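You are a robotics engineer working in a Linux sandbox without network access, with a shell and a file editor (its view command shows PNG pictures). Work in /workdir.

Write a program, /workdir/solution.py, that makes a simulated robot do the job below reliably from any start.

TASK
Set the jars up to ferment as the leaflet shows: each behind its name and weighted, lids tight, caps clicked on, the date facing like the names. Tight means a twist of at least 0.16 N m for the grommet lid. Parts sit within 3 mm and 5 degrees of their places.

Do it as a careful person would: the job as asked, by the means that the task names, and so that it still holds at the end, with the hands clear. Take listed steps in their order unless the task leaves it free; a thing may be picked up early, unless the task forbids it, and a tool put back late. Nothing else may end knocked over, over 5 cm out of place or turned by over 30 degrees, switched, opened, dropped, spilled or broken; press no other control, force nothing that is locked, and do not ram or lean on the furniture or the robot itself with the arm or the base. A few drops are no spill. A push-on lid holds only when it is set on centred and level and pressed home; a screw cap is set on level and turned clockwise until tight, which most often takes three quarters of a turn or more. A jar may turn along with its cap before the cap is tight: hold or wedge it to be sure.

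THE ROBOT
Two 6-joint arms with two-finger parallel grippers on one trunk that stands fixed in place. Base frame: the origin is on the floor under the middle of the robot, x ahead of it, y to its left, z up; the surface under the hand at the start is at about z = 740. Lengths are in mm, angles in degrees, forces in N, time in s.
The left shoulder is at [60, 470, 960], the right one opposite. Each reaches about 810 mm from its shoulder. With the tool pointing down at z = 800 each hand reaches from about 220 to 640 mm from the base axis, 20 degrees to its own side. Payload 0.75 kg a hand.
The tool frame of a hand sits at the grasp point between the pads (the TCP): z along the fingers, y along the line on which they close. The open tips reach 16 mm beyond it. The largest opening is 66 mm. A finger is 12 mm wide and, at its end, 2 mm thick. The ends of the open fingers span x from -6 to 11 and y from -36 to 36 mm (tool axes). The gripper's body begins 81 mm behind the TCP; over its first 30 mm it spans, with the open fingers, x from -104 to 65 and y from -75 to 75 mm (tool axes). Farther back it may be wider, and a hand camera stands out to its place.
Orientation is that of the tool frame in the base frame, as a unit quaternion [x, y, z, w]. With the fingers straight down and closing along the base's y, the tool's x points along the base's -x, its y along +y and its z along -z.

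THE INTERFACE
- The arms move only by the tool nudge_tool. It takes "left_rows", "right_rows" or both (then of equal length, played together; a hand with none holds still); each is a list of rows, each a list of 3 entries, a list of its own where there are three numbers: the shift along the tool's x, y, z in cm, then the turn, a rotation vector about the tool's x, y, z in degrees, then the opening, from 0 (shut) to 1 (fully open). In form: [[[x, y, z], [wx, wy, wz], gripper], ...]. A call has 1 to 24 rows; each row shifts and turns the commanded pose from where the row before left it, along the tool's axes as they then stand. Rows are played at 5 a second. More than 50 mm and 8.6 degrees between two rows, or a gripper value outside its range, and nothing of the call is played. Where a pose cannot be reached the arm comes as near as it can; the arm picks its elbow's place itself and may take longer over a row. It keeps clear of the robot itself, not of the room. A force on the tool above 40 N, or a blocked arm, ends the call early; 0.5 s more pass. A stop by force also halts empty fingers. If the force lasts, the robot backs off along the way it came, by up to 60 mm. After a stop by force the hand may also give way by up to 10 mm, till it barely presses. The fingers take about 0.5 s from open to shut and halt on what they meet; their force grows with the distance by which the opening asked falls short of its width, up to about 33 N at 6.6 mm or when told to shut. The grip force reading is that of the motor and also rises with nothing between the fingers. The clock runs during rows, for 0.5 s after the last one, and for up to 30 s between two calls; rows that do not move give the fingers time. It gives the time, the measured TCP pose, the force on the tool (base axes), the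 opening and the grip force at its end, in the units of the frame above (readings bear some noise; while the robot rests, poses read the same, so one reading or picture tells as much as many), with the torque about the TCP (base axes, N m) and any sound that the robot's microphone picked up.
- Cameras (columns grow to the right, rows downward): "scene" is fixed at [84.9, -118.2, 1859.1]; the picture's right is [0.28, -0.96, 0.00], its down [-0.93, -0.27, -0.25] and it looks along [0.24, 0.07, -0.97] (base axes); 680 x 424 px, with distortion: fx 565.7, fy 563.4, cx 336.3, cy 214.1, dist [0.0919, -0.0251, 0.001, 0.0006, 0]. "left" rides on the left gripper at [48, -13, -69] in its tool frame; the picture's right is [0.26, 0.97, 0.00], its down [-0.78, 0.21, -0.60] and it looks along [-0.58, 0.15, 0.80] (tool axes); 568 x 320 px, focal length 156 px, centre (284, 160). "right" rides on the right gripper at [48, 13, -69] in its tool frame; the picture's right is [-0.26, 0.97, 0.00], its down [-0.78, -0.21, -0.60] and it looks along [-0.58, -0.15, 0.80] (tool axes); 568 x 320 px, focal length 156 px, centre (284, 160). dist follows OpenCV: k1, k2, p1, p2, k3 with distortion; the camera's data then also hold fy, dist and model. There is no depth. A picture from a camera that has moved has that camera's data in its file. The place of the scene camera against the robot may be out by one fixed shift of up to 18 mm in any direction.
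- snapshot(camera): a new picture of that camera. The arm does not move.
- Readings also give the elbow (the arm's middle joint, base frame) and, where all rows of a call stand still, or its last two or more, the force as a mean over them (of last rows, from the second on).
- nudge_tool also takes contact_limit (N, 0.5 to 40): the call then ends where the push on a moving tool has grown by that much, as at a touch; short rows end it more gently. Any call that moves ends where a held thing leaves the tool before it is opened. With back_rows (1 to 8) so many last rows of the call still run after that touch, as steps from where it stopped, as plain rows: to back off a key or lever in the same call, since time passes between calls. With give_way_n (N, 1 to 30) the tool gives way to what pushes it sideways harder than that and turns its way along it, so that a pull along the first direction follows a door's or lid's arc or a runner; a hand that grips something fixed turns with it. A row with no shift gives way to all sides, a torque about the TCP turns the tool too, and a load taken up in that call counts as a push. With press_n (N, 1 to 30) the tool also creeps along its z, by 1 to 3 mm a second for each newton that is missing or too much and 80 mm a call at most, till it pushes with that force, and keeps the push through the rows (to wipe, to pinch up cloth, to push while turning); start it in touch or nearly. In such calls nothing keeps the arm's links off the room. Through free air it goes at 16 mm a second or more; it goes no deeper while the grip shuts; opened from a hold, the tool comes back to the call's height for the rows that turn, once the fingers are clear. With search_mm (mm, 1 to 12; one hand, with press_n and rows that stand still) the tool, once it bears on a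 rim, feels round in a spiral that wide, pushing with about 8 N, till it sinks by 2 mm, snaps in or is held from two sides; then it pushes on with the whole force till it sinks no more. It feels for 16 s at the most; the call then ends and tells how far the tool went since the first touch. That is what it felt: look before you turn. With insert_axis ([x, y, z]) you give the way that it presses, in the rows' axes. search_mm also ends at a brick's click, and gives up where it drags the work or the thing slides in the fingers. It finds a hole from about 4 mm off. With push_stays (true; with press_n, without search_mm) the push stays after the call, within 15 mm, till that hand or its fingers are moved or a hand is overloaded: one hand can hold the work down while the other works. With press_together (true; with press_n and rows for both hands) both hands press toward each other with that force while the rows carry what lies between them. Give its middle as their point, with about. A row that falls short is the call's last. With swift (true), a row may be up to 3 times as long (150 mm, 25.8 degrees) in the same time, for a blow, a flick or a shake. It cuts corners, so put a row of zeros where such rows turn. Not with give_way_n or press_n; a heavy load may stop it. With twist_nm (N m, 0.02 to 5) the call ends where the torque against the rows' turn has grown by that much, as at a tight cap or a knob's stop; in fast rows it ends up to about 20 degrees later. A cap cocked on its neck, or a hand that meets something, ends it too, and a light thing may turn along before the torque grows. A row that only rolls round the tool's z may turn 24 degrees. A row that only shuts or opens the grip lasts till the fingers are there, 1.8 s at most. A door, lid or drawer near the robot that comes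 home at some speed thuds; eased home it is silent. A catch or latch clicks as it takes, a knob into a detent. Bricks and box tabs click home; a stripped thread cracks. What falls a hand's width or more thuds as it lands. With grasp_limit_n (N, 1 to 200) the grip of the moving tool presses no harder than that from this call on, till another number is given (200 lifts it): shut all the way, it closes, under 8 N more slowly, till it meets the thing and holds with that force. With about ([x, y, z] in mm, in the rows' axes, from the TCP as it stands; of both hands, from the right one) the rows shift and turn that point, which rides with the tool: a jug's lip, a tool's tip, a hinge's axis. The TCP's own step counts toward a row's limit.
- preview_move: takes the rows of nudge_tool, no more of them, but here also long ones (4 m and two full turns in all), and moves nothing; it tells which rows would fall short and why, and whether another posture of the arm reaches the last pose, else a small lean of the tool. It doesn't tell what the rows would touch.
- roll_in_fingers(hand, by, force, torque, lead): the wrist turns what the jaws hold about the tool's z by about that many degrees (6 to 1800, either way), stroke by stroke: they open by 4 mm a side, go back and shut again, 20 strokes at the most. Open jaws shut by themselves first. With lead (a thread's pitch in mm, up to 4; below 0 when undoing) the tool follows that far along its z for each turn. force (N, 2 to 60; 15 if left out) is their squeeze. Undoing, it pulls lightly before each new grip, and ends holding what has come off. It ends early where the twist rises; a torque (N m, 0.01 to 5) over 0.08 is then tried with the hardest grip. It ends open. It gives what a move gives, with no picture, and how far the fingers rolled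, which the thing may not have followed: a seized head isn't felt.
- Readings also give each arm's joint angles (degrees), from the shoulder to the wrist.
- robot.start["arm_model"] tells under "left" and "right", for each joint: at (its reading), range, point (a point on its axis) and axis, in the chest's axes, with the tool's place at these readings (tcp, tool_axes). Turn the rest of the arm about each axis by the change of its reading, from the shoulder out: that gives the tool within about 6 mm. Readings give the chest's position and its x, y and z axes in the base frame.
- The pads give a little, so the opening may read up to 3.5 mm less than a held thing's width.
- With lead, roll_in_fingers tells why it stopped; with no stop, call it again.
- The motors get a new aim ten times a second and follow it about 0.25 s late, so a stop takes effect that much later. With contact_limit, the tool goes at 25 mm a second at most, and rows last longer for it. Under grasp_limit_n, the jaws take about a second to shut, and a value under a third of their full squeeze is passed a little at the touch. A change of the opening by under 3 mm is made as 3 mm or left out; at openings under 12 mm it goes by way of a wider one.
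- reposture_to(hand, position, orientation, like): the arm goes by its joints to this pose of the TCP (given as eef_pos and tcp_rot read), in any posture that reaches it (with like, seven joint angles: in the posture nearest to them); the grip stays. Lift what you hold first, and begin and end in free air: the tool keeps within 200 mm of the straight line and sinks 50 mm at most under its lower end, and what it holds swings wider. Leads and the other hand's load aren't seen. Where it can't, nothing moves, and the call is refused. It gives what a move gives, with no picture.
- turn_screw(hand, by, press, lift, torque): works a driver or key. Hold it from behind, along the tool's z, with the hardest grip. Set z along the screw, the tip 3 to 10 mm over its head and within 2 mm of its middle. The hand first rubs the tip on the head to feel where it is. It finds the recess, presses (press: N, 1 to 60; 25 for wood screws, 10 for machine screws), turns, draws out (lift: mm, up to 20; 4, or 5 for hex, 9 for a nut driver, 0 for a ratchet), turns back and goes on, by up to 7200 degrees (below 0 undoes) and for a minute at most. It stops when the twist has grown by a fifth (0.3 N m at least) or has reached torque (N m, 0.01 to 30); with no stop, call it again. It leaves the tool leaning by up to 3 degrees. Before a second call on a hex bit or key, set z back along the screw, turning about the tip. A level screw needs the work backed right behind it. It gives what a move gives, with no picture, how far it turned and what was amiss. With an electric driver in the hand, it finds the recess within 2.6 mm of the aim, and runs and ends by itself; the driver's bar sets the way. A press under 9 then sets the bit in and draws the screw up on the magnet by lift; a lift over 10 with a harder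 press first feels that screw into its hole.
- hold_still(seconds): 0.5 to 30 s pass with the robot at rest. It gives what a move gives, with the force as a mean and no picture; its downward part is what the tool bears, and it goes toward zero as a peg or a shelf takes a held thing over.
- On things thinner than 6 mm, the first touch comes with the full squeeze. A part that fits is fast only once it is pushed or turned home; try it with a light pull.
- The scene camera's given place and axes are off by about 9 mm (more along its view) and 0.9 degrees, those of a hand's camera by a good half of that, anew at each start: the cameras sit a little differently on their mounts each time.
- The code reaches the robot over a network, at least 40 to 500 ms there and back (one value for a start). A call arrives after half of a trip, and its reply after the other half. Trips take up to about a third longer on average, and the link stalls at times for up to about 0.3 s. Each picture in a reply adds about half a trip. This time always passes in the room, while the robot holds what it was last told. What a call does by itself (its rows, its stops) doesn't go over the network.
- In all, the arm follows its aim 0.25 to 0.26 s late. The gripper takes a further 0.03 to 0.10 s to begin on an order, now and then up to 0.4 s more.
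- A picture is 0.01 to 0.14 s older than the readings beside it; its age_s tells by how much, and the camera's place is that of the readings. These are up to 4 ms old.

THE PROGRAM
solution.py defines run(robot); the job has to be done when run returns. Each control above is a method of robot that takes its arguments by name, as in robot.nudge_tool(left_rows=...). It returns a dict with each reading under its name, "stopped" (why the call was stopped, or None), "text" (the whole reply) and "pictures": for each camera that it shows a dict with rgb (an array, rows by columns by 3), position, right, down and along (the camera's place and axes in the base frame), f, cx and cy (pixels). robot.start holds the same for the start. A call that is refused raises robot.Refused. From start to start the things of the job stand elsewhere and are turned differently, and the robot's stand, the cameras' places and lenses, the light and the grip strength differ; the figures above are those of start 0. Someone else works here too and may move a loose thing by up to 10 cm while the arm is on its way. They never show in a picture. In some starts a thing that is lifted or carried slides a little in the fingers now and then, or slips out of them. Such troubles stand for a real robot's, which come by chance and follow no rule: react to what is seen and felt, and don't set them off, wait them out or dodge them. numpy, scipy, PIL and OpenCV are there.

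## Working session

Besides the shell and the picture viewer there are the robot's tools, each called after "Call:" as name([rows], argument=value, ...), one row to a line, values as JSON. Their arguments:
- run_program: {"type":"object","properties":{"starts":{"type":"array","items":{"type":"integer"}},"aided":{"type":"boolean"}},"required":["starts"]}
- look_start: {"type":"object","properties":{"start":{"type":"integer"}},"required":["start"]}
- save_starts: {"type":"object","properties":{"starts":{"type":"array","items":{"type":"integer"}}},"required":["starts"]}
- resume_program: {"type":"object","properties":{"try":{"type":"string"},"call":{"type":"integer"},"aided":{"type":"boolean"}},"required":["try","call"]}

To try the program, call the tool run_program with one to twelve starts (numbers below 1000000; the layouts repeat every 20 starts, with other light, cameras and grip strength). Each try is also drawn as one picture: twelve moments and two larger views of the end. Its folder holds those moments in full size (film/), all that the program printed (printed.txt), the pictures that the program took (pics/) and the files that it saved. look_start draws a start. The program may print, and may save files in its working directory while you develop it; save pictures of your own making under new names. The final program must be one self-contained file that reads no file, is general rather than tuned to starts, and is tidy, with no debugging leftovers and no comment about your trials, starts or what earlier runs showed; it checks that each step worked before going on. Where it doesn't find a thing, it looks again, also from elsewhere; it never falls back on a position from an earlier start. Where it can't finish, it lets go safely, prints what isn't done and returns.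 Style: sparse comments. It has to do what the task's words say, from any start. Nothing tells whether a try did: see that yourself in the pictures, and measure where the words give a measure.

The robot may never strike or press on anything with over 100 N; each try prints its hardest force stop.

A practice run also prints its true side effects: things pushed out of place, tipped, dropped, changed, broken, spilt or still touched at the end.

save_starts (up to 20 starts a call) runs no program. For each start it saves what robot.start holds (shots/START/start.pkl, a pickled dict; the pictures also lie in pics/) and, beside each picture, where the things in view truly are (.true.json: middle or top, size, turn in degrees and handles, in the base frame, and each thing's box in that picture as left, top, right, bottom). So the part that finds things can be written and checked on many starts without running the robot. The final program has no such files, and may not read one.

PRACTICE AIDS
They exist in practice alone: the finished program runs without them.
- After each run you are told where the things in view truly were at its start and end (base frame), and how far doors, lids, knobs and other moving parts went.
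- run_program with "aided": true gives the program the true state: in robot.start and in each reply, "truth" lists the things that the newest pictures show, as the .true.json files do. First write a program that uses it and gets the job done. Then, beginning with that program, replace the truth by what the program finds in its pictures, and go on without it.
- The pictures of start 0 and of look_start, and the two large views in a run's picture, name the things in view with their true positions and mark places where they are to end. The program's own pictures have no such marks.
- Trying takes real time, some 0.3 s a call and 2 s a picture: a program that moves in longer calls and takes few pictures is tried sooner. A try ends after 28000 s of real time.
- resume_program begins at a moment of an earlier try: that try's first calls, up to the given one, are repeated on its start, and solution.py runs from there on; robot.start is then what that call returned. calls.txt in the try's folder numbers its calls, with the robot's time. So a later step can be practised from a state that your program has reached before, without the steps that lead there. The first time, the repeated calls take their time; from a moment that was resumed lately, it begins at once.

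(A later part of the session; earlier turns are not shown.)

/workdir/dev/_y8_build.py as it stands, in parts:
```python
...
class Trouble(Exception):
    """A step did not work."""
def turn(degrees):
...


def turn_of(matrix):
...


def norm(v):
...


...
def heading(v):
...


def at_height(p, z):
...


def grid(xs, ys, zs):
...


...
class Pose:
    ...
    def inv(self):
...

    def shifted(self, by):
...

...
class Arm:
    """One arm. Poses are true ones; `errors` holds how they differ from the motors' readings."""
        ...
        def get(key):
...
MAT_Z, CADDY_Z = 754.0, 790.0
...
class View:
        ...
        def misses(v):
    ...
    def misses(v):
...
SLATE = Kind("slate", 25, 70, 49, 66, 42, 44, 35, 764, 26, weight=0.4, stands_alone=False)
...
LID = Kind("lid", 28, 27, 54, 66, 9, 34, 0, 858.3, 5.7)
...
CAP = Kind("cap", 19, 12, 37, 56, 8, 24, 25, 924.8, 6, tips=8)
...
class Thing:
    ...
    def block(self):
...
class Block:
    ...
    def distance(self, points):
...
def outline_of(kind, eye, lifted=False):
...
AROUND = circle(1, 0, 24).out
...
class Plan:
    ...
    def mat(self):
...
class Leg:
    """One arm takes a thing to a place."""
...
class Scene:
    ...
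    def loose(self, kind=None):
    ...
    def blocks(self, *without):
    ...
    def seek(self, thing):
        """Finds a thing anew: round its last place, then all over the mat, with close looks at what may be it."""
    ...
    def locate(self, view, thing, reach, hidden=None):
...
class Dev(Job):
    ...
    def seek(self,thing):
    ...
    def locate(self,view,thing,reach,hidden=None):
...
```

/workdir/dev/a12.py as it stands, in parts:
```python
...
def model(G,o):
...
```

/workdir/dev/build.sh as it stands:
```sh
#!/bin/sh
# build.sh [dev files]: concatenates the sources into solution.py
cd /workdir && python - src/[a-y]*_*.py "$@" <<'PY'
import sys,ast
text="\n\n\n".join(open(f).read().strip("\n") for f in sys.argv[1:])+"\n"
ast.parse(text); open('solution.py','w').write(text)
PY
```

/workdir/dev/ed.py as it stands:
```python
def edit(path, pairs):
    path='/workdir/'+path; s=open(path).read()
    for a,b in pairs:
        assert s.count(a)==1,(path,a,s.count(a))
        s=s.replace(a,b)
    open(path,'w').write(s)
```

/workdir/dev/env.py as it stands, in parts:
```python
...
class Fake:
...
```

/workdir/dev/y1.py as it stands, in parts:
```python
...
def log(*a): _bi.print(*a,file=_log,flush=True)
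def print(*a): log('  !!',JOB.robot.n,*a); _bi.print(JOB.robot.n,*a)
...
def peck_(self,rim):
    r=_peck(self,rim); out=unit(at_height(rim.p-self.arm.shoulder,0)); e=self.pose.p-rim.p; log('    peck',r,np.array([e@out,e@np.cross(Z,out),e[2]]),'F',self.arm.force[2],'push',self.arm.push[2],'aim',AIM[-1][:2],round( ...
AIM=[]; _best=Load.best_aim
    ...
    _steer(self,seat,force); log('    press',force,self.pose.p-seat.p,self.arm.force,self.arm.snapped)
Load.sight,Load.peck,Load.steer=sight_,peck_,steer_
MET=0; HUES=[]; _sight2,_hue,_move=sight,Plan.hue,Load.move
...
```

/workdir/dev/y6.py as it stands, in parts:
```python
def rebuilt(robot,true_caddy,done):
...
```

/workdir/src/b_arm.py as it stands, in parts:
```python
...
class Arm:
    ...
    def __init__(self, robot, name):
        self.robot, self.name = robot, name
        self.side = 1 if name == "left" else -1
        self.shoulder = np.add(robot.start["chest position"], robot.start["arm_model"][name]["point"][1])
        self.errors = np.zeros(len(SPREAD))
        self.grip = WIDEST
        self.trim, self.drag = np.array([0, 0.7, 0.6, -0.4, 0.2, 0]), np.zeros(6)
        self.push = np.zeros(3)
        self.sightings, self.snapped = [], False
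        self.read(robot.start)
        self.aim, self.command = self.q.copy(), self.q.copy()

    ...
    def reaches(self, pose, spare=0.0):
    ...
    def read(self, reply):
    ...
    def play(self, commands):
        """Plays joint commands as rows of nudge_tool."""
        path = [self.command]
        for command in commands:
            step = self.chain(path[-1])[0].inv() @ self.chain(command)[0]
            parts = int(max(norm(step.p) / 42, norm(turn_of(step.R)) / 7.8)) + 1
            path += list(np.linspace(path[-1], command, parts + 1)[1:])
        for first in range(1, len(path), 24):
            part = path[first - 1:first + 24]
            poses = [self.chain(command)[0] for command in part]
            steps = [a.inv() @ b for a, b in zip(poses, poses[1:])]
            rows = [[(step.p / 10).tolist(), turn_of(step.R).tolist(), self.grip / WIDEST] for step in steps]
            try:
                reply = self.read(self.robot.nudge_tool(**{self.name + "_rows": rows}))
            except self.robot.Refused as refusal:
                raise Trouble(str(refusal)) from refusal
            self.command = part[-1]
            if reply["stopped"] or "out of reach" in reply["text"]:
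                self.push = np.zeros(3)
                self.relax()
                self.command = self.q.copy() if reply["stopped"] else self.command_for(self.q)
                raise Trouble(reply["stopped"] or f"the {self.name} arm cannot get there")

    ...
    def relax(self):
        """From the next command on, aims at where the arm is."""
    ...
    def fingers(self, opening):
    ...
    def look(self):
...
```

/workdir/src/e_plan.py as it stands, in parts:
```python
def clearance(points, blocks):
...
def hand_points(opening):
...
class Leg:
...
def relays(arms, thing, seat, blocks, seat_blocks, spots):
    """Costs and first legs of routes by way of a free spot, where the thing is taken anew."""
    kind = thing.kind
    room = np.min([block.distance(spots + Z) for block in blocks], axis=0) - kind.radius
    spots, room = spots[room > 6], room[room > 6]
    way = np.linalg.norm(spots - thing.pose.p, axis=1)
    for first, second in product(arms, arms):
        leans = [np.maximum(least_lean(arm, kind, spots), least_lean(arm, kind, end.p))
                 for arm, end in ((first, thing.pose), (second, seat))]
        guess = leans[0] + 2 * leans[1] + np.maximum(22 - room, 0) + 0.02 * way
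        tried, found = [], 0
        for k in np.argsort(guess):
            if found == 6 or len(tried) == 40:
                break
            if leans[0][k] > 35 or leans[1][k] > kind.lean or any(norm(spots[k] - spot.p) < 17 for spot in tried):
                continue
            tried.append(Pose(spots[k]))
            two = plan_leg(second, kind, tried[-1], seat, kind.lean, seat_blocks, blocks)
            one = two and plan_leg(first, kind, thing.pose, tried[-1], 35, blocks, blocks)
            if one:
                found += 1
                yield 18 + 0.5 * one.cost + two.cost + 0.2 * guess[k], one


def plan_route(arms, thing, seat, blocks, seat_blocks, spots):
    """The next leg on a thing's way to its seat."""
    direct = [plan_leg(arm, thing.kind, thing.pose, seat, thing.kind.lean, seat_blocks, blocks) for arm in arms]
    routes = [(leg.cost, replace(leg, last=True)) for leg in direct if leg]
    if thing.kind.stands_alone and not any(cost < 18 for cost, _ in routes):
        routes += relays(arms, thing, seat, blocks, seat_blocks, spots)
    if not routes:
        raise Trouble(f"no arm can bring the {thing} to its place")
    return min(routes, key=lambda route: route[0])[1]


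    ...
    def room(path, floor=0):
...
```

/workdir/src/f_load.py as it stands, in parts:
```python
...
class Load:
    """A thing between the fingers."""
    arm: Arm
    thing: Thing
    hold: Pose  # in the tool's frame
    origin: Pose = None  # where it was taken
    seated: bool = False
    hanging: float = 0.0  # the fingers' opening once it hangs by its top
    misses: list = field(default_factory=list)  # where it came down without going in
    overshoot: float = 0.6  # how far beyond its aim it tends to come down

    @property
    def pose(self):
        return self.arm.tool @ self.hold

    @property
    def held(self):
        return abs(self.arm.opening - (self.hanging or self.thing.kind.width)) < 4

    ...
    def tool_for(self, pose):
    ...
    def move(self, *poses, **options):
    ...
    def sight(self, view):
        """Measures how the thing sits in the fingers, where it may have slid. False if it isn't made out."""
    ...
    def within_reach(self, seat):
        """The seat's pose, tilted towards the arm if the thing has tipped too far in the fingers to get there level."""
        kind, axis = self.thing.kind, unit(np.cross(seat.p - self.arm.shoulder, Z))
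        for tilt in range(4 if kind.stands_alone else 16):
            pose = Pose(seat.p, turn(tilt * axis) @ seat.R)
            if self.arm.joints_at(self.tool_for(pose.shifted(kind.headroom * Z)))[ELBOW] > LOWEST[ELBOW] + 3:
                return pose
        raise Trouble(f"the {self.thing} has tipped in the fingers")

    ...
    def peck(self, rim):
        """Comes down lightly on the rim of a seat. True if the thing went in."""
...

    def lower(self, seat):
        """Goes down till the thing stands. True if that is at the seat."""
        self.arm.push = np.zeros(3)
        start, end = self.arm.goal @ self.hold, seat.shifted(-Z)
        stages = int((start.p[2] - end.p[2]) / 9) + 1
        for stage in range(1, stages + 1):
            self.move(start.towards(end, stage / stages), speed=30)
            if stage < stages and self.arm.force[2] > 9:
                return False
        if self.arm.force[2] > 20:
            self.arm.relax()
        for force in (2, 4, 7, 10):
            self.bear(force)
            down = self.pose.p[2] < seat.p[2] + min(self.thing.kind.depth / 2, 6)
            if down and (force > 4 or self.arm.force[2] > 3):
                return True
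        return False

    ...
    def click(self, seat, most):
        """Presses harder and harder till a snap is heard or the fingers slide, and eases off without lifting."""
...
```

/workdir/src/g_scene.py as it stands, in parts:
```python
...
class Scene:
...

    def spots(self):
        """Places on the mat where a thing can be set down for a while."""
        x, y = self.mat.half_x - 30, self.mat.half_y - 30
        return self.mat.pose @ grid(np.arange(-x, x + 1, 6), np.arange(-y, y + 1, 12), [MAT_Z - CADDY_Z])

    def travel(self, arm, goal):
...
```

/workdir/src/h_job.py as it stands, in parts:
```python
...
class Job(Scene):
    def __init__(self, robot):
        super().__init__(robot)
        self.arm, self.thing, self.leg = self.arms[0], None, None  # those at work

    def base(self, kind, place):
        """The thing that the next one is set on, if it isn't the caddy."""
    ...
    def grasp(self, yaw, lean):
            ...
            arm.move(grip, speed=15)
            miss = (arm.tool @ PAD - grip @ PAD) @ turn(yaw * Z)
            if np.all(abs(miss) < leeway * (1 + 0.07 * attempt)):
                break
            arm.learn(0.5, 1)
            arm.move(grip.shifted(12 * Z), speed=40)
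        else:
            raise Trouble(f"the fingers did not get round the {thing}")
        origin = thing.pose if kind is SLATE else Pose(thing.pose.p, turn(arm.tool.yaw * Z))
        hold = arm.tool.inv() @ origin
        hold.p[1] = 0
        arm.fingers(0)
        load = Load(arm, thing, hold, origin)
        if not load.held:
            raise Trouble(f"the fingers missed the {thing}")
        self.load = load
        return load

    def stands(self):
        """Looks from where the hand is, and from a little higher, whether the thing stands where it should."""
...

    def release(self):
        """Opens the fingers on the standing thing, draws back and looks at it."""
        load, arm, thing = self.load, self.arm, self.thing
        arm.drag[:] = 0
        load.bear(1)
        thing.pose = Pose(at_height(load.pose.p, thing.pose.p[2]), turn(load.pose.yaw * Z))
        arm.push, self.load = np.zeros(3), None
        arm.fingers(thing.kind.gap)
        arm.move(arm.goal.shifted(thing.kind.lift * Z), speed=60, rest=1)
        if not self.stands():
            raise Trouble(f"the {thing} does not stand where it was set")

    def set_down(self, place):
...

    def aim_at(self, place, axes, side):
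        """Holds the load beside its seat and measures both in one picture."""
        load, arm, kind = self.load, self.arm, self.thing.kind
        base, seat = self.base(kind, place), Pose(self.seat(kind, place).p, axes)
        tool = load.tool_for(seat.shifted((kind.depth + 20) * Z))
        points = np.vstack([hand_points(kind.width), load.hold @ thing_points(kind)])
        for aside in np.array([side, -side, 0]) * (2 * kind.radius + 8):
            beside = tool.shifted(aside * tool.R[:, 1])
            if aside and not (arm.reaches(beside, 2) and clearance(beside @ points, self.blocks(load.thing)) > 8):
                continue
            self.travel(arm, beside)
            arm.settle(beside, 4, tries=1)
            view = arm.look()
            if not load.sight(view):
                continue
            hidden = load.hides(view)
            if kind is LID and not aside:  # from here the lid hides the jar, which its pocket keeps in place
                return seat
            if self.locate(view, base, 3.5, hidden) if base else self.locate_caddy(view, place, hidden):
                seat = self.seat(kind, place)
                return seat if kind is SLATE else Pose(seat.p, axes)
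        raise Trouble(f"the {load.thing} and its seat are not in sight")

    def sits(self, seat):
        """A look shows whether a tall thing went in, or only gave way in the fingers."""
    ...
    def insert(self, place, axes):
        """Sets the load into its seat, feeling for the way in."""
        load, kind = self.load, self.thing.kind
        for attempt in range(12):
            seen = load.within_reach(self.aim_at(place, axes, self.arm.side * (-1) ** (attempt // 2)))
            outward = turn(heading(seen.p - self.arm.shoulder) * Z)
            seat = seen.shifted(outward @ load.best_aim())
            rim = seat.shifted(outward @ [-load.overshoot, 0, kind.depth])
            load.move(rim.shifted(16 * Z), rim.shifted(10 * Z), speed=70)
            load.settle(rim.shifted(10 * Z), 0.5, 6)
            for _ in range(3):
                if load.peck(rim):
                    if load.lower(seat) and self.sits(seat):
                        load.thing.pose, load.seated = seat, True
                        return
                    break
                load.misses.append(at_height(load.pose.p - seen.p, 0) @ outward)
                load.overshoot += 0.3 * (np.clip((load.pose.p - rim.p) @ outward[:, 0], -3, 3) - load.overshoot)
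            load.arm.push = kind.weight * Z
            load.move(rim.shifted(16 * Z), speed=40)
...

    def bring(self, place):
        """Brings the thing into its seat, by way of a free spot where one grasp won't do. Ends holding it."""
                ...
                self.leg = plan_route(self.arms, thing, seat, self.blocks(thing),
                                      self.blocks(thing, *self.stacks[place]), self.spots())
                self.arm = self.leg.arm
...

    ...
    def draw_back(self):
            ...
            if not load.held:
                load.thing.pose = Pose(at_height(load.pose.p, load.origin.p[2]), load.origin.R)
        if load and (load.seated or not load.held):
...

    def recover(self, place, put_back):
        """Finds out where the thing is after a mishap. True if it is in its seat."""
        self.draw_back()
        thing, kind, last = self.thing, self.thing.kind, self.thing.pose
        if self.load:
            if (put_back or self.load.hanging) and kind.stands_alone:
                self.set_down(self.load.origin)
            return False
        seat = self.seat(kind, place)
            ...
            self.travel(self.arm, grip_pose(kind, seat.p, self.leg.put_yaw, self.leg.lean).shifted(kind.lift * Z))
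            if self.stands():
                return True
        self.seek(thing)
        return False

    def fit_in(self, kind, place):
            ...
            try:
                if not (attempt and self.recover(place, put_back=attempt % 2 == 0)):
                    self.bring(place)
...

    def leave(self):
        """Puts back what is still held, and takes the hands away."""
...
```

```bash
cd /workdir; python - <<'E'
exec(open('/workdir/dev/ed.py').read())
edit('src/b_arm.py',[
('''        self.shoulder = np.add(robot.start["chest position"], robot.start["arm_model"][name]["point"][1])
''','''        model = robot.start["arm_model"][name]
        self.shoulder = np.add(robot.start["chest position"], model["point"][1])
        self.limits = np.delete(model["range"], 2, axis=0).T
'''),
('''        path = [self.command]
        for command in commands:
''','''        if np.any((commands < self.limits[0]) | (commands > self.limits[1])):
            self.relax()
            raise Trouble(f"the {self.name} arm cannot get there")
        path = [self.command]
        for command in commands:
'''),
])
edit('src/e_plan.py',[
('routes = [(leg.cost, replace(leg, last=True)) for leg in direct if leg]',
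 'routes = [(leg.cost + 12 * (leg.lean > 20), replace(leg, last=True)) for leg in direct if leg]'),
])
edit('src/f_load.py',[
('''    origin: Pose = None  # where it was taken
''',''),
('''        for tilt in range(4 if kind.stands_alone else 16):
''','''        for tilt in range(0 if kind is LID and self.hold.tilt > 8 else 4 if kind.stands_alone else 16):
'''),
('''    def lower(self, seat):
''','''    def rub(self, rim):
        """Turns the thing to and fro on the rim, so that it walks over the way in. True if it went in."""
        self.arm.push = -1.5 * Z
        for angle in (-35, 0, -35, 0):
            self.move(rim @ Pose(-2 * Z, turn(angle * Z)), rest=1)
            if self.pose.p[2] < rim.p[2] - 3.3:
                return norm((self.pose.p - rim.p)[:2]) < 6
        self.arm.push = self.thing.kind.weight * Z
        return False

    def lower(self, seat):
'''),
])
edit('src/h_job.py',[
('''        self.arm, self.thing, self.leg = self.arms[0], None, None  # those at work
''','''        self.arm, self.thing, self.leg = self.arms[0], None, None  # those at work
        self.origin = None  # where the thing last stood on the mat
'''),
('''        origin = thing.pose if kind is SLATE else Pose(thing.pose.p, turn(arm.tool.yaw * Z))
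        hold = arm.tool.inv() @ origin
        hold.p[1] = 0
        arm.fingers(0)
        load = Load(arm, thing, hold, origin)
''','''        taken = thing.pose if kind is SLATE else Pose(thing.pose.p, turn(arm.tool.yaw * Z))
        if taken.p[2] < CADDY_Z:
            self.origin = taken
        hold = arm.tool.inv() @ taken
        hold.p[1] = 0
        arm.fingers(0)
        load = Load(arm, thing, hold)
'''),
('''    def release(self):
''','''    def lies_on(self, seat):
        """Looks whether a lid or cap lies on the rim of its seat, level or cocked."""
        view, kind = self.arm.look(), self.thing.kind

        def met(pose):
            return sight(view, outline_of(kind, pose.inv() @ view.camera.p), pose, 6, view.hidden)[1]
        guess = Thing(kind, max((Pose(seat.p + 3 * Z, turn(10 * axis)) for axis in (0 * X, *AROUND[::3])), key=met))
        found = self.locate(view, guess, 6)
        if found:
            self.thing.pose = guess.pose
        return found

    def release(self):
'''),
('''    def aim_at(self, place, axes, side):
''','''    def put_back(self):
        """Sets the load down where it came from, turned so that the arm gets there however it has tipped."""
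        load, kind = self.load, self.thing.kind
        for angle in (0, 45, -45, 90, -90, 135, -135, 180) if kind.stands_alone else ():
            place = self.origin @ Pose(np.zeros(3), turn(angle * Z))
            tool = load.tool_for(place)
            if (self.arm.reaches(tool) and self.arm.reaches(tool.shifted(kind.lift * Z))
                    and clearance(tool @ hand_points(kind.gap), self.blocks(self.thing)) > 0):
                return self.set_down(place)
        self.set_down(self.origin)

    def aim_at(self, place, axes, side):
'''),
('''                if load.peck(rim):
                    if load.lower(seat) and self.sits(seat):
                        load.thing.pose, load.seated = seat, True
                        return
                    break
                load.misses.append(at_height(load.pose.p - seen.p, 0) @ outward)
                load.overshoot += 0.3 * (np.clip((load.pose.p - rim.p) @ outward[:, 0], -3, 3) - load.overshoot)
''','''                if not load.peck(rim):
                    load.misses.append(at_height(load.pose.p - seen.p, 0) @ outward)
                    load.overshoot += 0.3 * (np.clip((load.pose.p - rim.p) @ outward[:, 0], -3, 3) - load.overshoot)
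                    if not (kind is LID and load.rub(rim)):
                        continue
                    seat = Pose(at_height((seat.p + load.pose.p) / 2, kind.seat), seat.R)
                if load.lower(seat) and self.sits(seat):
                    load.thing.pose, load.seated = seat, True
                    return
                break
'''),
('Pose(at_height(load.pose.p, load.origin.p[2]), load.origin.R)','Pose(at_height(load.pose.p, self.origin.p[2]), self.origin.R)'),
('''    def recover(self, place, put_back):
        """Finds out where the thing is after a mishap. True if it is in its seat."""
''','''    def recover(self, place, afresh):
        """Finds out where the thing is after a mishap. True if it is in its seat and need not be taken afresh."""
'''),
('''            if (put_back or self.load.hanging) and kind.stands_alone:
                self.set_down(self.load.origin)
''','''            if (afresh or self.load.hanging) and kind.stands_alone:
                self.put_back()
'''),
('''            if self.stands():
                return True
        self.seek(thing)
''','''            if not (afresh and kind is CAP and not self.arm.snapped) and self.stands():
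                return True
            if kind in (LID, CAP) and self.lies_on(seat):
                return False
        self.seek(thing)
'''),
('put_back=attempt % 2 == 0','afresh=attempt % 2 == 0'),
('''                self.set_down(self.load.origin)
        with suppress''','''                self.put_back()
        with suppress'''),
])
E
grep -n "origin" src/*.py dev/y*.py; awk 'length>120' src/*.py
```

```text
src/h_job.py:12:        self.origin = None  # where the thing last stood on the mat
src/h_job.py:51:            self.origin = taken
src/h_job.py:109:            place = self.origin @ Pose(np.zeros(3), turn(angle * Z))
src/h_job.py:114:        self.set_down(self.origin)
src/h_job.py:242:                load.thing.pose = Pose(at_height(load.pose.p, self.origin.p[2]), self.origin.R)
```

```bash
cd /workdir; python - <<'E'
exec(open('/workdir/dev/ed.py').read())
edit('src/f_load.py',[
('range(0 if kind is LID and self.hold.tilt > 8 else 4 if kind.stands_alone else 16)','range(4 if kind.stands_alone else 16)')])
edit('src/h_job.py',[
('''            outward = turn(heading(seen.p - self.arm.shoulder) * Z)
''','''            if kind is LID and load.hold.tilt > 8:
                raise Trouble("the lid has tipped too far in the fingers to be screwed down")
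            outward = turn(heading(seen.p - self.arm.shoulder) * Z)
'''),
('''            if not (afresh and kind is CAP and not self.arm.snapped) and self.stands():
                return True
            if kind in (LID, CAP) and self.lies_on(seat):
                return False
''','''            clicked = kind is CAP and self.arm.snapped
            if (clicked or not (afresh and kind is CAP)) and self.stands():
                return True
            if kind in (LID, CAP) and self.lies_on(seat):
                return clicked
'''),
])
E
cat > dev/y9.py <<'E'
def run(robot):
    job=rebuilt(robot,(300,50),13); arm=job.arm=job.arms[1]; arm.grip=CAP.gap
    thing=job.thing=min(job.loose(CAP),key=lambda t:norm(t.pose.p[:2]-[255,-245])); job.origin=thing.pose
    seat=thing.pose=job.seat(CAP,0); job.leg=Leg(0,arm,25,arm.tool.yaw,arm.tool.yaw,seat,True)
    for attempt in range(1,4):
        try:
            r=job.recover(0,attempt%2==0); log('recover',r,thing.pose.p,turn_of(thing.pose.R),job.robot.last.get('truth') and [(t['name'],t['centre'],t.get('tilt')) for t in job.robot.last['truth'] if t['name'] in('cap','airlock')])
            if not r: job.bring(0)
            job.click(); break
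        except Trouble as t: print(t)
    job.leave()
E
dev/build.sh dev/rec.py dev/y1.py dev/_cal.py dev/y6.py dev/y9.py
```

```text
(no output)
```

Call:
resume_program(try="039_start1043", call=690, aided=true)

```text
start 1043: the program ran to its end; ended at 1401 s after 360 calls; force stops 0; side effects: none; picture: runs/043_start1043/film.png
truly, at the start (base frame, mm): chili jar middle [435.0, 335.0, 804.0], turned -90.0 degrees; glass weight middle [290.0, 420.0, 765.0], turned -90.0 degrees; airlock middle [455.0, -170.0, 791.0], turned -90.0 degrees; mustard green jar middle [435.0, 245.0, 804.0], turned -90.0 degrees; glass weight middle [290.0, 340.0, 765.0], turned -90.0 degrees; airlock middle [455.0, -240.0, 791.0], turned -90.0 degrees; carrot jar middle [423.0, 416.0, 804.0], turned 148.0 degrees; glass weight middle [290.0, 260.0, 765.0], turned -90.0 degrees; airlock middle [455.0, -310.0, 791.0], turned -90.0 degrees; date slate middle [350.0, -205.0, 789.0], turned -90.0 degrees; grommet lid middle [445.0, 150.0, 767.0], turned -90.0 degrees; dust cap middle [255.0, -170.0, 760.0], turned -90.0 degrees; grommet lid middle [427.0, 62.0, 767.0], turned -137.0 degrees; dust cap middle [255.0, -245.0, 760.0], turned -90.0 degrees; grommet lid middle [431.0, -107.0, 767.0], turned -96.0 degrees; dust cap middle [255.0, -320.0, 760.0], turned -90.0 degrees
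truly, at the end (base frame, mm): chili jar middle [299.0, 150.0, 814.0], turned -153.0 degrees; airlock middle [299.0, 150.0, 898.0], turned -38.0 degrees; mustard green jar middle [298.0, 50.0, 814.0], turned -120.0 degrees; airlock middle [297.0, 51.0, 898.0], turned -70.0 degrees; carrot jar middle [300.0, -49.0, 814.0], turned -49.0 degrees; airlock middle [300.0, -49.0, 898.0], turned -81.0 degrees; date slate middle [344.0, 1.0, 799.0], turned -90.0 degrees; grommet lid middle [299.0, 150.0, 866.0], turned -141.0 degrees; dust cap middle [299.0, 150.0, 930.0], turned -154.0 degrees; grommet lid middle [298.0, 50.0, 866.0], turned -179.0 degrees; dust cap middle [255.0, -245.0, 760.0], turned -90.0 degrees; grommet lid middle [300.0, -49.0, 866.0], turned 76.0 degrees; dust cap middle [255.0, -320.0, 760.0], turned -90.0 degrees
228 the cap did not go into its seat
230 the left arm cannot get there
```

```bash
cd /workdir; cut -c1-170 runs/043_start1043/log.txt | awk 'NR<40 || NR>72'
```

```text
   4 locate cap 0.23 moved [0. 0.] e-t [ 2.  -2.  -2.2] tilt 15
   6 locate cap 0.22 moved [0. 0.] e-t [ 2.  -2.  -2.2] tilt 15
   8 locate cap 0.39 moved [0. 0.] e-t [ 2.  -2.  -2.2] tilt 15
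   10 locate cap 0.83 moved [-3.4  2.1] e-t [-1.4  0.2  0.8] tilt 15
recover False [287.7 156.8 927.8] [-10.   0.   0.] [('airlock', [298.0, 150.0, 898.0], 0), ('airlock', [297.0, 51.0, 898.0], 0), ('airlock', [300.0, -49.0, 898.0], 0)]
  10 grasp cap left lean 0 at [287.7 156.8 927.8] to [291.1 154.6 924.8] trim [ 0.   0.7  0.6 -0.4  0.2  0. ]
   16 locate cap 0.83 moved [ 1.4 -0.8] e-t [ 0.  -0.7  0.8] tilt 15
   18 locate cap 0.83 moved [0.1 0.1] e-t [ 0.1 -0.6  0.8] tilt 15
   hold [-0.6  0.  19.1] open 36.7
   26 held True shift [-0.7  0.3  0.2] turn [-0.1  0.1 -0. ] e-t [ 1.5  1.1 -0.4] tilt 1 est 0.4
   26 locate airlock 0.80 moved [-2.2  0.6] e-t [-0.2  0.6 -0.2] tilt 0
    peck False [ 0.9 -0.3  0.4] F 10.8 push 0.0 aim [0.2 0. ] 0.6
    peck False [1.8 0.6 0.3] F 11.2 push 0.0 aim [0.2 0. ] 0.7
    peck False [0.9 0.3 0.5] F 10.7 push 0.0 aim [0.2 0. ] 1.0
   42 held True shift [-0.  -0.   0.1] turn [ 0.  -0.2 -0. ] e-t [1.1 1.5 0.3] tilt 1 est 0.1
   42 locate airlock 0.78 moved [ 0.4 -0.1] e-t [ 0.2  0.5 -0.2] tilt 0
    peck False [1.2 0.5 0.6] F 8.8 push 0.0 aim [-0.5  0. ] 1.0
    peck False [1.1 0.8 0.5] F 8.3 push 0.0 aim [-0.5  0. ] 1.0
    peck False [1.2 1.6 0.4] F 8.7 push 0.0 aim [-0.5  0. ] 1.1
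   58 held True shift [-0.1 -0.   0.2] turn [ 0.5 -0.2  0. ] e-t [1.3 2.  1. ] tilt 0 est 0.5
   58 locate airlock 0.90 moved [0.5 0.3] e-t [ 0.7  0.7 -0.2] tilt 0
    peck False [0.6 1.1 0.8] F 11.6 push 0.0 aim [-0.2 -1. ] 1.1
    peck False [-0.1  0.9  0.6] F 8.6 push 0.0 aim [-0.2 -1. ] 0.9
    peck False [0.8 1.3 0.5] F 10.0 push 0.0 aim [-0.2 -1. ] 0.6
   77 held True shift [ 0.   0.1 -0. ] turn [ 0.2 -0.2  0. ] e-t [1.2 1.9 0.5] tilt 1 est 0.3
   77 locate airlock 0.87 moved [0.1 0.2] e-t [ 0.8  0.9 -0.2] tilt 0
    peck False [1.  1.1 0.7] F 9.6 push 0.0 aim [ 0.5 -1.2] 0.7
    peck False [0.9 1.3 0.7] F 11.4 push 0.0 aim [ 0.5 -1.2] 0.8
    peck False [1.3 1.7 0.7] F 11.6 push 0.0 aim [ 0.5 -1.2] 0.8
   94 held True shift [ 0.1  0.  -0.2] turn [-0.3  0.3  0. ] e-t [ 0.7  1.  -0.6] tilt 2 est 0.5
   94 locate airlock 0.79 moved [ 0.1 -0.8] e-t [ 0.9  0.1 -0.2] tilt 0
    peck False [0.3 1.3 0.5] F 6.9 push 0.0 aim [ 0.  -1.5] 1.0
    peck False [0.2 1.  0.6] F 9.2 push 0.0 aim [ 0.  -1.5] 0.8
    peck False [0.2 1.  0.4] F 10.2 push 0.0 aim [ 0.  -1.5] 0.6
   113 held True shift [ 0.  -0.   0.1] turn [-0.1 -0.3 -0. ] e-t [0.7 1.5 0. ] tilt 1 est 0.3
   113 locate airlock 0.80 moved [-0.1 -0. ] e-t [ 0.8  1.1 -0.2] tilt 0
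    peck False [0.7 1.2 0.5] F 8.0 push 0.0 aim [ 1.  -1.5] 0.5
    peck False [0.4 1.4 0.4] F 8.5 push 0.0 aim [ 1.  -1.5] 0.5
    peck False [0.3 1.5 0.2] F 8.4 push 0.0 aim [ 1.  -1.5] 0.5
   235 held True shift [ 0.2  0.1 -0.1] turn [-0.1 -0.3 -0. ] e-t [1.1 1.4 0.3] tilt 1 est 0.5
   235 locate airlock 0.81 moved [-0.4 -0.6] e-t [ 0.6  1.3 -0.2] tilt 0
    peck False [1.2 0.5 0.8] F 12.1 push 0.0 aim [2.5 1. ] 0.8
    peck False [0.5 0.8 0.7] F 9.1 push 0.0 aim [2.5 1. ] 0.9
    peck False [0.5 0.3 0.6] F 10.6 push 0.0 aim [2.5 1. ] 0.8
   251 held True shift [ 0.1 -0.  -0.1] turn [-0.1 -0.1  0. ] e-t [ 0.8  1.7 -0.5] tilt 1 est 0.4
   251 locate airlock 0.78 moved [0.4 0.1] e-t [ 1.   1.4 -0.2] tilt 0
    peck False [1.  0.3 0.6] F 9.1 push 0.0 aim [ 0.  -2.5] 0.7
    peck False [0.1 0.7 0.5] F 6.9 push 0.0 aim [ 0.  -2.5] 0.8
    peck False [-0.5  0.4  0.6] F 5.9 push 0.0 aim [ 0.  -2.5] 0.6
   271 held True shift [-0.2  0.   0.4] turn [ 0.3 -0.5 -0. ] e-t [1.2 2.1 0.1] tilt 0 est 0.8
   271 locate airlock 0.83 moved [0.1 0.9] e-t [ 1.1  1.3 -0.2] tilt 0
    peck False [ 1.8 -0.4  0.8] F 12.6 push 0.0 aim [-2.5  1. ] 0.3
    peck False [0.  0.3 0.6] F 9.0 push 0.0 aim [-2.5  1. ] 0.7
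    peck False [ 0.5 -0.1  0.6] F 7.8 push 0.0 aim [-2.5  1. ] 0.5
   289 held True shift [-0.  -0.1  0.5] turn [ 0.3 -0.1 -0. ] e-t [1.1 2.7 0.3] tilt 0 est 0.5
   289 locate airlock 0.90 moved [ 0.  -0.3] e-t [ 1.1  2.  -0.2] tilt 0
    peck False [ 1.6 -0.4  0.8] F 11.9 push 0.0 aim [ 1.8 -2.5] 0.5
    peck False [1.  0.4 0.6] F 8.8 push 0.0 aim [ 1.8 -2.5] 0.8
    peck False [1.4 0.6 0.7] F 12.0 push 0.0 aim [ 1.8 -2.5] 0.9
   305 held True shift [ 0.1 -0.1  0.5] turn [0.5 0.  0. ] e-t [ 0.9  1.2 -0. ] tilt 1 est 0.5
   305 locate airlock 0.79 moved [-0.3 -0.6] e-t [ 0.9  1.4 -0.2] tilt 0
    peck False [ 1.2 -0.5  0.6] F 12.2 push 0.0 aim [-0.8  2.5] 1.0
    peck False [ 0.9 -0.1  0.8] F 10.0 push 0.0 aim [-0.8  2.5] 1.1
    peck False [-0.1 -0.5  0.4] F 8.6 push 0.0 aim [-0.8  2.5] 1.0
   323 held True shift [-0.  -0.   0.2] turn [ 0.2 -0.4  0. ] e-t [1.  1.3 0.3] tilt 1 est 0.4
   323 locate airlock 0.77 moved [-0.2  0.5] e-t [ 1.6  0.9 -0.2] tilt 0
    peck False [1.7 1.2 0.8] F 12.2 push 0.0 aim [ 0.8 -2.8] 0.7
    peck False [1.4 1.4 0.6] F 10.3 push 0.0 aim [ 0.8 -2.8] 1.0
    peck False [1.1 1.8 0.7] F 10.9 push 0.0 aim [ 0.8 -2.8] 1.1
   340 held True shift [0.1 0.2 0.4] turn [-0.2  0.3  0. ] e-t [0.4 2.9 1. ] tilt 1 est 0.4
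   340 locate airlock 0.84 moved [0.2 0.6] e-t [ 1.8  2.5 -0.2] tilt 0
    peck False [ 1.2 -1.  -0.2] F 11.4 push 0.0 aim [2.8 0.2] 1.1
    peck True [-1.6 -0.9 -4.2] F 4.6 push -1.5 aim [2.8 0.2] 1.1
   350 seated [-1.  -0.6  0.6] F [1.1 0.5 7.5] e-t [0.7 1.8 0.4] tilt 8
    press 6 [-0.5 -0.6  0.1] [ 0.   0.3 11.7] False
    press 9 [-0.2 -0.9 -0.4] [-0.7  0.  14.7] False
    press 12 [ 0.   0.1 -1.1] [-0.8 -0.1 17.6] True
    press 6 [-0.4  0.7 -1.2] [ 0.5 -0.2 12.4] True
    press 1 [-0.3  0.7 -1.1] [-0.3  0.3  5.6] True
   let go at [-0.3  0.7 -1.1] F [-0.3  0.3  5.6]
   359 locate cap 0.93 moved [-1.8  1.1] e-t [0.3 1.7 0.8] tilt 0
```

```bash
cd /workdir; cat > dev/n10.py <<'E'
exec(open('/workdir/dev/env.py').read())
run=sys.argv[1]; a,b=map(int,sys.argv[2:4])
L=load(run); start=L[0][2]; n=0; hold=None
for name,kw,r in L[1:]:
    if name=='note':
        if kw=='view' and r['name']=='locate' and r['load']: arm=Arm(Fake(start),r['arm']); arm.errors=r['errors']; hold=Pose(*r['load'][1:]); c=r['c']
        continue
    n+=1
    if a<=n<=b and hold is not None and name=='nudge_tool':
        arm.read(r); p=arm.tool@hold; out=turn(heading(c-arm.shoulder)*Z)
        rows=len(kw[arm.name+'_rows'])
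        print(n,rows,((p.p-c-66*Z)@out).round(1),'tilt',(p.R[:,2]@out*57.3)[:2].round(1),'F',(arm.force@out).round(1))
E
python dev/n10.py 043_start1043 43 130
```

```text
43 5 [-0.9 -0.   9.4] tilt [ 0. -0.] F [1.2 0.4 1.4]
44 5 [-1.6  0.1  9.5] tilt [-0.1 -0.1] F [0.4 0.7 0.7]
45 1 [-2.   0.1  5.6] tilt [-0.1 -0.1] F [-0.5 -0.1  0.9]
46 3 [-0.1  0.6  0.6] tilt [-0.4 -0.1] F [-0.2  0.8  6.3]
47 2 [-0.   0.7  0.6] tilt [-0.4 -0.1] F [-1.2 -0.3  8.8]
48 1 [-1.2  0.6  5.8] tilt [ 0.3 -0.1] F [ 0.3 -0.2 -2.1]
49 3 [-0.1  1.   0.6] tilt [-0.4 -0.2] F [0.3 0.8 5.7]
50 2 [-0.1  1.   0.5] tilt [-0.4 -0.2] F [-0.7  0.7  8.3]
51 1 [-2.   0.2  4.9] tilt [ 0.3 -0. ] F [ 1.   0.5 -1.9]
52 3 [-0.5  0.8  0.6] tilt [-0.  -0.2] F [0.  0.4 4. ]
53 2 [-0.   1.9  0.4] tilt [-0.3 -0.3] F [0.3 0.5 8.7]
54 3 [-1.3  0.5 14.4] tilt [ 0.4 -0.1] F [ 0.4 -0.1 -1.4]
55 1 [-1.2  0.5 14.7] tilt [ 0.4 -0.1] F [-0.2 -0.2 -1.9]
56 3 [  0.8 -46.5  19.7] tilt [ 0.2 -0.1] F [-3.6  0.4 -0.6]
57 5 [  1.1 -44.3  19. ] tilt [-0.1  0.1] F [0.8 1.1 1.4]
59 5 [-1.3 -2.5 11.3] tilt [ 0.2 -0. ] F [-0.   0.1  1.7]
60 5 [-0.5 -1.2 10.9] tilt [-0.1 -0. ] F [-0.9  0.1  0.8]
61 5 [-2.1 -1.1 10.2] tilt [0. 0.] F [-0.4  0.4  1.1]
62 5 [-1.5 -0.9 10.1] tilt [ 0.2 -0. ] F [0.7 0.3 1.3]
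63 5 [-1.6 -0.1 11. ] tilt [ 0.1 -0.1] F [0.3 0.1 2. ]
64 1 [-2.3 -0.3  5.8] tilt [ 0.1 -0.1] F [-0.3 -0.5  0.4]
65 3 [-1.3 -0.1  1. ] tilt [-0.2 -0.1] F [-0.1  0.8  7.4]
66 2 [-0.7  0.7  0.8] tilt [-0.4 -0.2] F [ 1.   0.7 11.6]
67 1 [-3.   0.1  4.5] tilt [ 0.3 -0.1] F [ 0.4 -1.2 -2.1]
68 3 [-1.   0.4  0.7] tilt [-0.4 -0.2] F [-0.4  1.5  7.9]
69 2 [-1.4  0.4  0.6] tilt [-0.4 -0.2] F [-2.2  0.5  8.6]
70 1 [-1.4  0.6  5.9] tilt [ 0.  -0.2] F [-0.6 -0.5 -0.7]
71 3 [-0.5  0.   1. ] tilt [-0.3 -0. ] F [-0.1  1.3  9.3]
72 2 [-0.4  0.9  0.5] tilt [-0.4 -0.2] F [-0.8  0.7 10. ]
73 3 [-0.9 -0.  13.4] tilt [ 0.3 -0.1] F [-0.2 -0.2 -1.5]
74 1 [-0.7 -0.  14.6] tilt [0.3 0. ] F [ 0.7  0.2 -1.3]
75 3 [ -0.3 -45.8  18.7] tilt [ 0.4 -0.2] F [-2.3  0.1 -0.6]
76 5 [  0.6 -44.8  18.8] tilt [-0.1 -0.1] F [0.3 0.4 1.1]
78 5 [-1.7 -2.8 12.2] tilt [0.  0.1] F [0.1 0.6 1.8]
79 5 [-1.1 -1.7 12.1] tilt [0.1 0.1] F [ 0.5  0.5 -0.5]
80 5 [-0.1 -1.3  9.7] tilt [-0.2  0.1] F [0.  1.2 0.7]
81 1 [ 0.1 -0.7  6. ] tilt [-0.2 -0. ] F [0.2 0.3 1. ]
82 3 [ 0.9 -0.   0.8] tilt [-0.4 -0.3] F [-0.8  0.4  9.7]
83 2 [0.6 0.  0.7] tilt [-0.4 -0.3] F [0.6 0.8 9.6]
84 1 [-1.2 -0.6  3.9] tilt [ 0.2 -0.1] F [ 0.2  0.2 -1.9]
85 3 [ 0.4 -0.1  0.8] tilt [-0.3 -0.3] F [0.6 0.3 6.5]
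86 2 [0.6 0.2 0.7] tilt [-0.4 -0.4] F [-1.   1.  11.4]
87 1 [-0.5 -0.5  4.8] tilt [ 0.2 -0.1] F [ 0.5 -0.2 -1.2]
88 3 [0.6 0.3 0.8] tilt [-0.3 -0.2] F [0.6 0.1 4.4]
89 2 [1.  0.7 0.7] tilt [-0.4 -0.4] F [ 0.8  0.7 11.6]
90 3 [ 0.1 -0.1 14.3] tilt [ 0.3 -0.2] F [ 0.9 -0.8 -2. ]
91 1 [ 0.2 -0.1 14.6] tilt [ 0.3 -0.2] F [-0.4  0.6 -1.6]
92 3 [-0.8 47.2 19.1] tilt [0.1 0.1] F [-3.  -0.8 -0.7]
93 5 [ 0.7 46.1 19.9] tilt [-0.1  0.2] F [0.3 0.2 1.2]
95 5 [ 0.3 -0.8  8.5] tilt [ 0.  -0.3] F [-0.2  0.5  1. ]
96 5 [ 0.3 -0.6  9.7] tilt [-0.2 -0.2] F [0.5 0.1 0.9]
97 5 [-0.8 -2.6  9.8] tilt [ 0.  -0.1] F [ 1.4 -0.4  1.3]
98 5 [-0.5 -2.6 10. ] tilt [ 0.1 -0. ] F [0.2 0.8 1.2]
99 5 [-0.2 -1.6 11.3] tilt [-0.  0.] F [0.3 0.3 0.4]
100 1 [-0.5 -1.1  6.5] tilt [ 0.1 -0.2] F [0.6 0.3 0.8]
101 3 [ 0.5 -0.6  0.6] tilt [-0.2 -0.3] F [0.5 0.2 5.8]
102 2 [ 0.1 -0.6  0.5] tilt [-0.2 -0.3] F [-1.6  0.   6.9]
103 1 [-0.2 -1.5  6.2] tilt [ 0.4 -0.1] F [-0.1  0.3 -1.8]
104 3 [-0.1 -1.   0.7] tilt [-0.1 -0.1] F [-0.2 -0.3  5.5]
105 2 [-0.  -0.9  0.6] tilt [-0.1 -0.1] F [-0.3  0.6  9.2]
106 1 [-0.9 -1.4  4.8] tilt [ 0.5 -0.1] F [-0.3  0.6 -1.1]
107 3 [-0.  -0.9  0.5] tilt [-0.2 -0.2] F [-0.7  0.8  5.9]
108 2 [-0.  -0.9  0.4] tilt [-0.2 -0.2] F [-0.1 -0.  10.2]
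109 3 [-1.4 -1.5 13.5] tilt [ 0.4 -0.1] F [ 1.1  0.3 -1.6]
110 1 [-1.3 -1.4 14.2] tilt [ 0.4 -0.1] F [ 0.5  0.5 -1.7]
111 3 [-0.4 44.4 20.5] tilt [ 0.2 -0. ] F [-2.2 -0.5 -0.7]
112 5 [ 0.2 44.1 19.2] tilt [-0.  -0.2] F [ 1.4 -0.1  1.3]
114 5 [ 0.4 -1.4  9.8] tilt [ 0.1 -0. ] F [1.3 0.2 0.8]
115 5 [ 0.6 -1.4  9.7] tilt [0.  0.1] F [0.3 0.7 0.5]
116 1 [ 1.2 -1.   7. ] tilt [0.  0.1] F [ 0.7 -0.2  1.7]
117 3 [ 1.2 -0.5  0.6] tilt [-0.2 -0.1] F [-0.5  0.5  7.6]
118 2 [ 1.2 -0.4  0.5] tilt [-0.2 -0.1] F [-0.8  0.4  8. ]
119 1 [-0.4 -0.4  4.6] tilt [ 0.6 -0.1] F [ 0.8 -0.4 -1.3]
120 3 [ 1.  -0.5  0.5] tilt [-0.2 -0.1] F [1.1 1.  7. ]
121 2 [ 0.9 -0.2  0.4] tilt [-0.1 -0.2] F [-0.4  0.3  8.5]
122 1 [-0.4 -0.4  5.2] tilt [ 0.5 -0.2] F [ 0.4  0.7 -1.1]
123 3 [ 0.9 -0.4  0.3] tilt [-0.2 -0.1] F [0.  0.4 8.4]
124 2 [ 0.8 -0.2  0.2] tilt [-0.1 -0.2] F [-0.7  0.2  8.4]
125 3 [ 0.  -0.1 15.1] tilt [ 0.6 -0.1] F [ 0.2  0.4 -1.8]
126 1 [ 0.1 -0.1 15.4] tilt [ 0.6 -0.1] F [ 0.5  0.7 -1.9]
127 3 [ -1.  -45.4  18.7] tilt [ 0.5 -0.3] F [-2.5  0.3 -1.7]
128 5 [  0.8 -44.8  20.7] tilt [ 0.1 -0.1] F [-0.1 -0.6  0.8]
130 5 [-0.9 -2.3 10.7] tilt [0.2 0.1] F [1.2 0.4 1. ]
```

```bash
cd /workdir; python - <<'E'
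exec(open('/workdir/dev/ed.py').read())
edit('src/f_load.py',[
('    overshoot: float = 0.6  # how far beyond its aim it tends to come down\n',
 '    stray: np.ndarray = field(default_factory=lambda: 0.6 * X)  # how far from its aim it tends to come down\n'),
])
edit('src/e_plan.py',[
('''    spots, room = spots[room > 6], room[room > 6]
''',''),
])
edit('src/g_scene.py',[
('''    def spots(self):
        """Places on the mat where a thing can be set down for a while."""
        x, y = self.mat.half_x - 30, self.mat.half_y - 30
        return self.mat.pose @ grid(np.arange(-x, x + 1, 6), np.arange(-y, y + 1, 12), [MAT_Z - CADDY_Z])
''','''    def spots(self, thing):
        """Free places on the mat where a thing can be set down for a while."""
        x, y = self.mat.half_x - 30, self.mat.half_y - 30
        spots = self.mat.pose @ grid(np.arange(-x, x + 1, 6), np.arange(-y, y + 1, 12), [MAT_Z - CADDY_Z])
        return spots[np.all([block.distance(spots + Z) > thing.kind.radius + 6 for block in self.blocks(thing)], 0)]
'''),
])
edit('src/h_job.py',[
('self.spots())','self.spots(thing))'),
('''        """Sets the load down where it came from, turned so that the arm gets there however it has tipped."""
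        load, kind = self.load, self.thing.kind
        for angle in (0, 45, -45, 90, -90, 135, -135, 180) if kind.stands_alone else ():
            place = self.origin @ Pose(np.zeros(3), turn(angle * Z))
            tool = load.tool_for(place)
            if (self.arm.reaches(tool) and self.arm.reaches(tool.shifted(kind.lift * Z))
                    and clearance(tool @ hand_points(kind.gap), self.blocks(self.thing)) > 0):
                return self.set_down(place)
        self.set_down(self.origin)
''','''        """Sets the load down as near as may be to where it came from, turned so that the arm gets there."""
        arm, kind, origin = self.arm, self.thing.kind, self.origin
        if not kind.stands_alone:
            return self.set_down(origin)
        spots = sorted(self.spots(self.thing)[::5], key=lambda spot: norm(spot - origin.p))
        hand, blocks = hand_points(kind.gap), self.blocks(self.thing)
        for spot, angle in product([origin.p, *spots], (0, 45, -45, 90, -90, 135, -135, 180)):
            place = Pose(spot, turn(angle * Z) @ origin.R)
            tool = self.load.tool_for(place)
            if arm.reaches(tool) and arm.reaches(tool.shifted(kind.lift * Z)) and clearance(tool @ hand, blocks) > 1:
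                return self.set_down(place)
        raise Trouble(f"there is no place to set the {self.thing} down")
'''),
('rim = seat.shifted(outward @ [-load.overshoot, 0, kind.depth])','rim = seat.shifted(kind.depth * Z - outward @ load.stray)'),
('''                    load.overshoot += 0.3 * (np.clip((load.pose.p - rim.p) @ outward[:, 0], -3, 3) - load.overshoot)
''','''                    load.stray += 0.3 * (np.clip(at_height(load.pose.p - rim.p, 0) @ outward, -3, 3) - load.stray)
'''),
])
edit('dev/y1.py',[("round(self.overshoot,1))","self.stray[:2])"),
("Load.sight,Load.peck,Load.steer=sight_,peck_,steer_","""_rub=Load.rub
def rub_(self,rim):
    r=_rub(self,rim); out=turn(heading(rim.p-self.arm.shoulder)*Z); log('    rub',r,(self.pose.p-rim.p)@out,'F',self.arm.force[2]); return r
Load.sight,Load.peck,Load.steer,Load.rub=sight_,peck_,steer_,rub_""")])
E
awk 'length>120' src/*.py; grep -n overshoot src/*.py dev/y1.py; dev/build.sh dev/rec.py dev/y1.py dev/_cal.py dev/y6.py dev/y9.py
```

```text
(no output)
```

Call:
resume_program(try="039_start1043", call=690, aided=true)

```text
start 1043: the program ran to its end; ended at 1115 s after 81 calls; force stops 0; side effects: none; picture: runs/044_start1043/film.png
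truly, at the start (base frame, mm): chili jar middle [435.0, 335.0, 804.0], turned -90.0 degrees; glass weight middle [290.0, 420.0, 765.0], turned -90.0 degrees; airlock middle [455.0, -170.0, 791.0], turned -90.0 degrees; mustard green jar middle [435.0, 245.0, 804.0], turned -90.0 degrees; glass weight middle [290.0, 340.0, 765.0], turned -90.0 degrees; airlock middle [455.0, -240.0, 791.0], turned -90.0 degrees; carrot jar middle [423.0, 416.0, 804.0], turned 148.0 degrees; glass weight middle [290.0, 260.0, 765.0], turned -90.0 degrees; airlock middle [455.0, -310.0, 791.0], turned -90.0 degrees; date slate middle [350.0, -205.0, 789.0], turned -90.0 degrees; grommet lid middle [445.0, 150.0, 767.0], turned -90.0 degrees; dust cap middle [255.0, -170.0, 760.0], turned -90.0 degrees; grommet lid middle [427.0, 62.0, 767.0], turned -137.0 degrees; dust cap middle [255.0, -245.0, 760.0], turned -90.0 degrees; grommet lid middle [431.0, -107.0, 767.0], turned -96.0 degrees; dust cap middle [255.0, -320.0, 760.0], turned -90.0 degrees
truly, at the end (base frame, mm): chili jar middle [298.0, 150.0, 814.0], turned -153.0 degrees; airlock middle [331.0, 230.0, 781.0], turned -28.0 degrees; mustard green jar middle [298.0, 51.0, 814.0], turned -118.0 degrees; airlock middle [298.0, 51.0, 898.0], turned -67.0 degrees; carrot jar middle [300.0, -49.0, 814.0], turned -49.0 degrees; glass weight middle [298.0, -48.0, 851.0], turned 109.0 degrees; airlock middle [300.0, -49.0, 898.0], turned -81.0 degrees; date slate middle [344.0, 1.0, 799.0], turned -90.0 degrees; grommet lid middle [298.0, 150.0, 866.0], turned -140.0 degrees; dust cap middle [413.0, -11.0, 760.0], turned -8.0 degrees; grommet lid middle [298.0, 51.0, 866.0], turned -177.0 degrees; dust cap middle [255.0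, -245.0, 760.0], turned -90.0 degrees; grommet lid middle [300.0, -49.0, 866.0], turned 76.0 degrees; dust cap middle [255.0, -320.0, 760.0], turned -90.0 degrees
34 the cap and its seat are not in sight
49 the cap cannot be set down
63 the cap and its seat are not in sight
```

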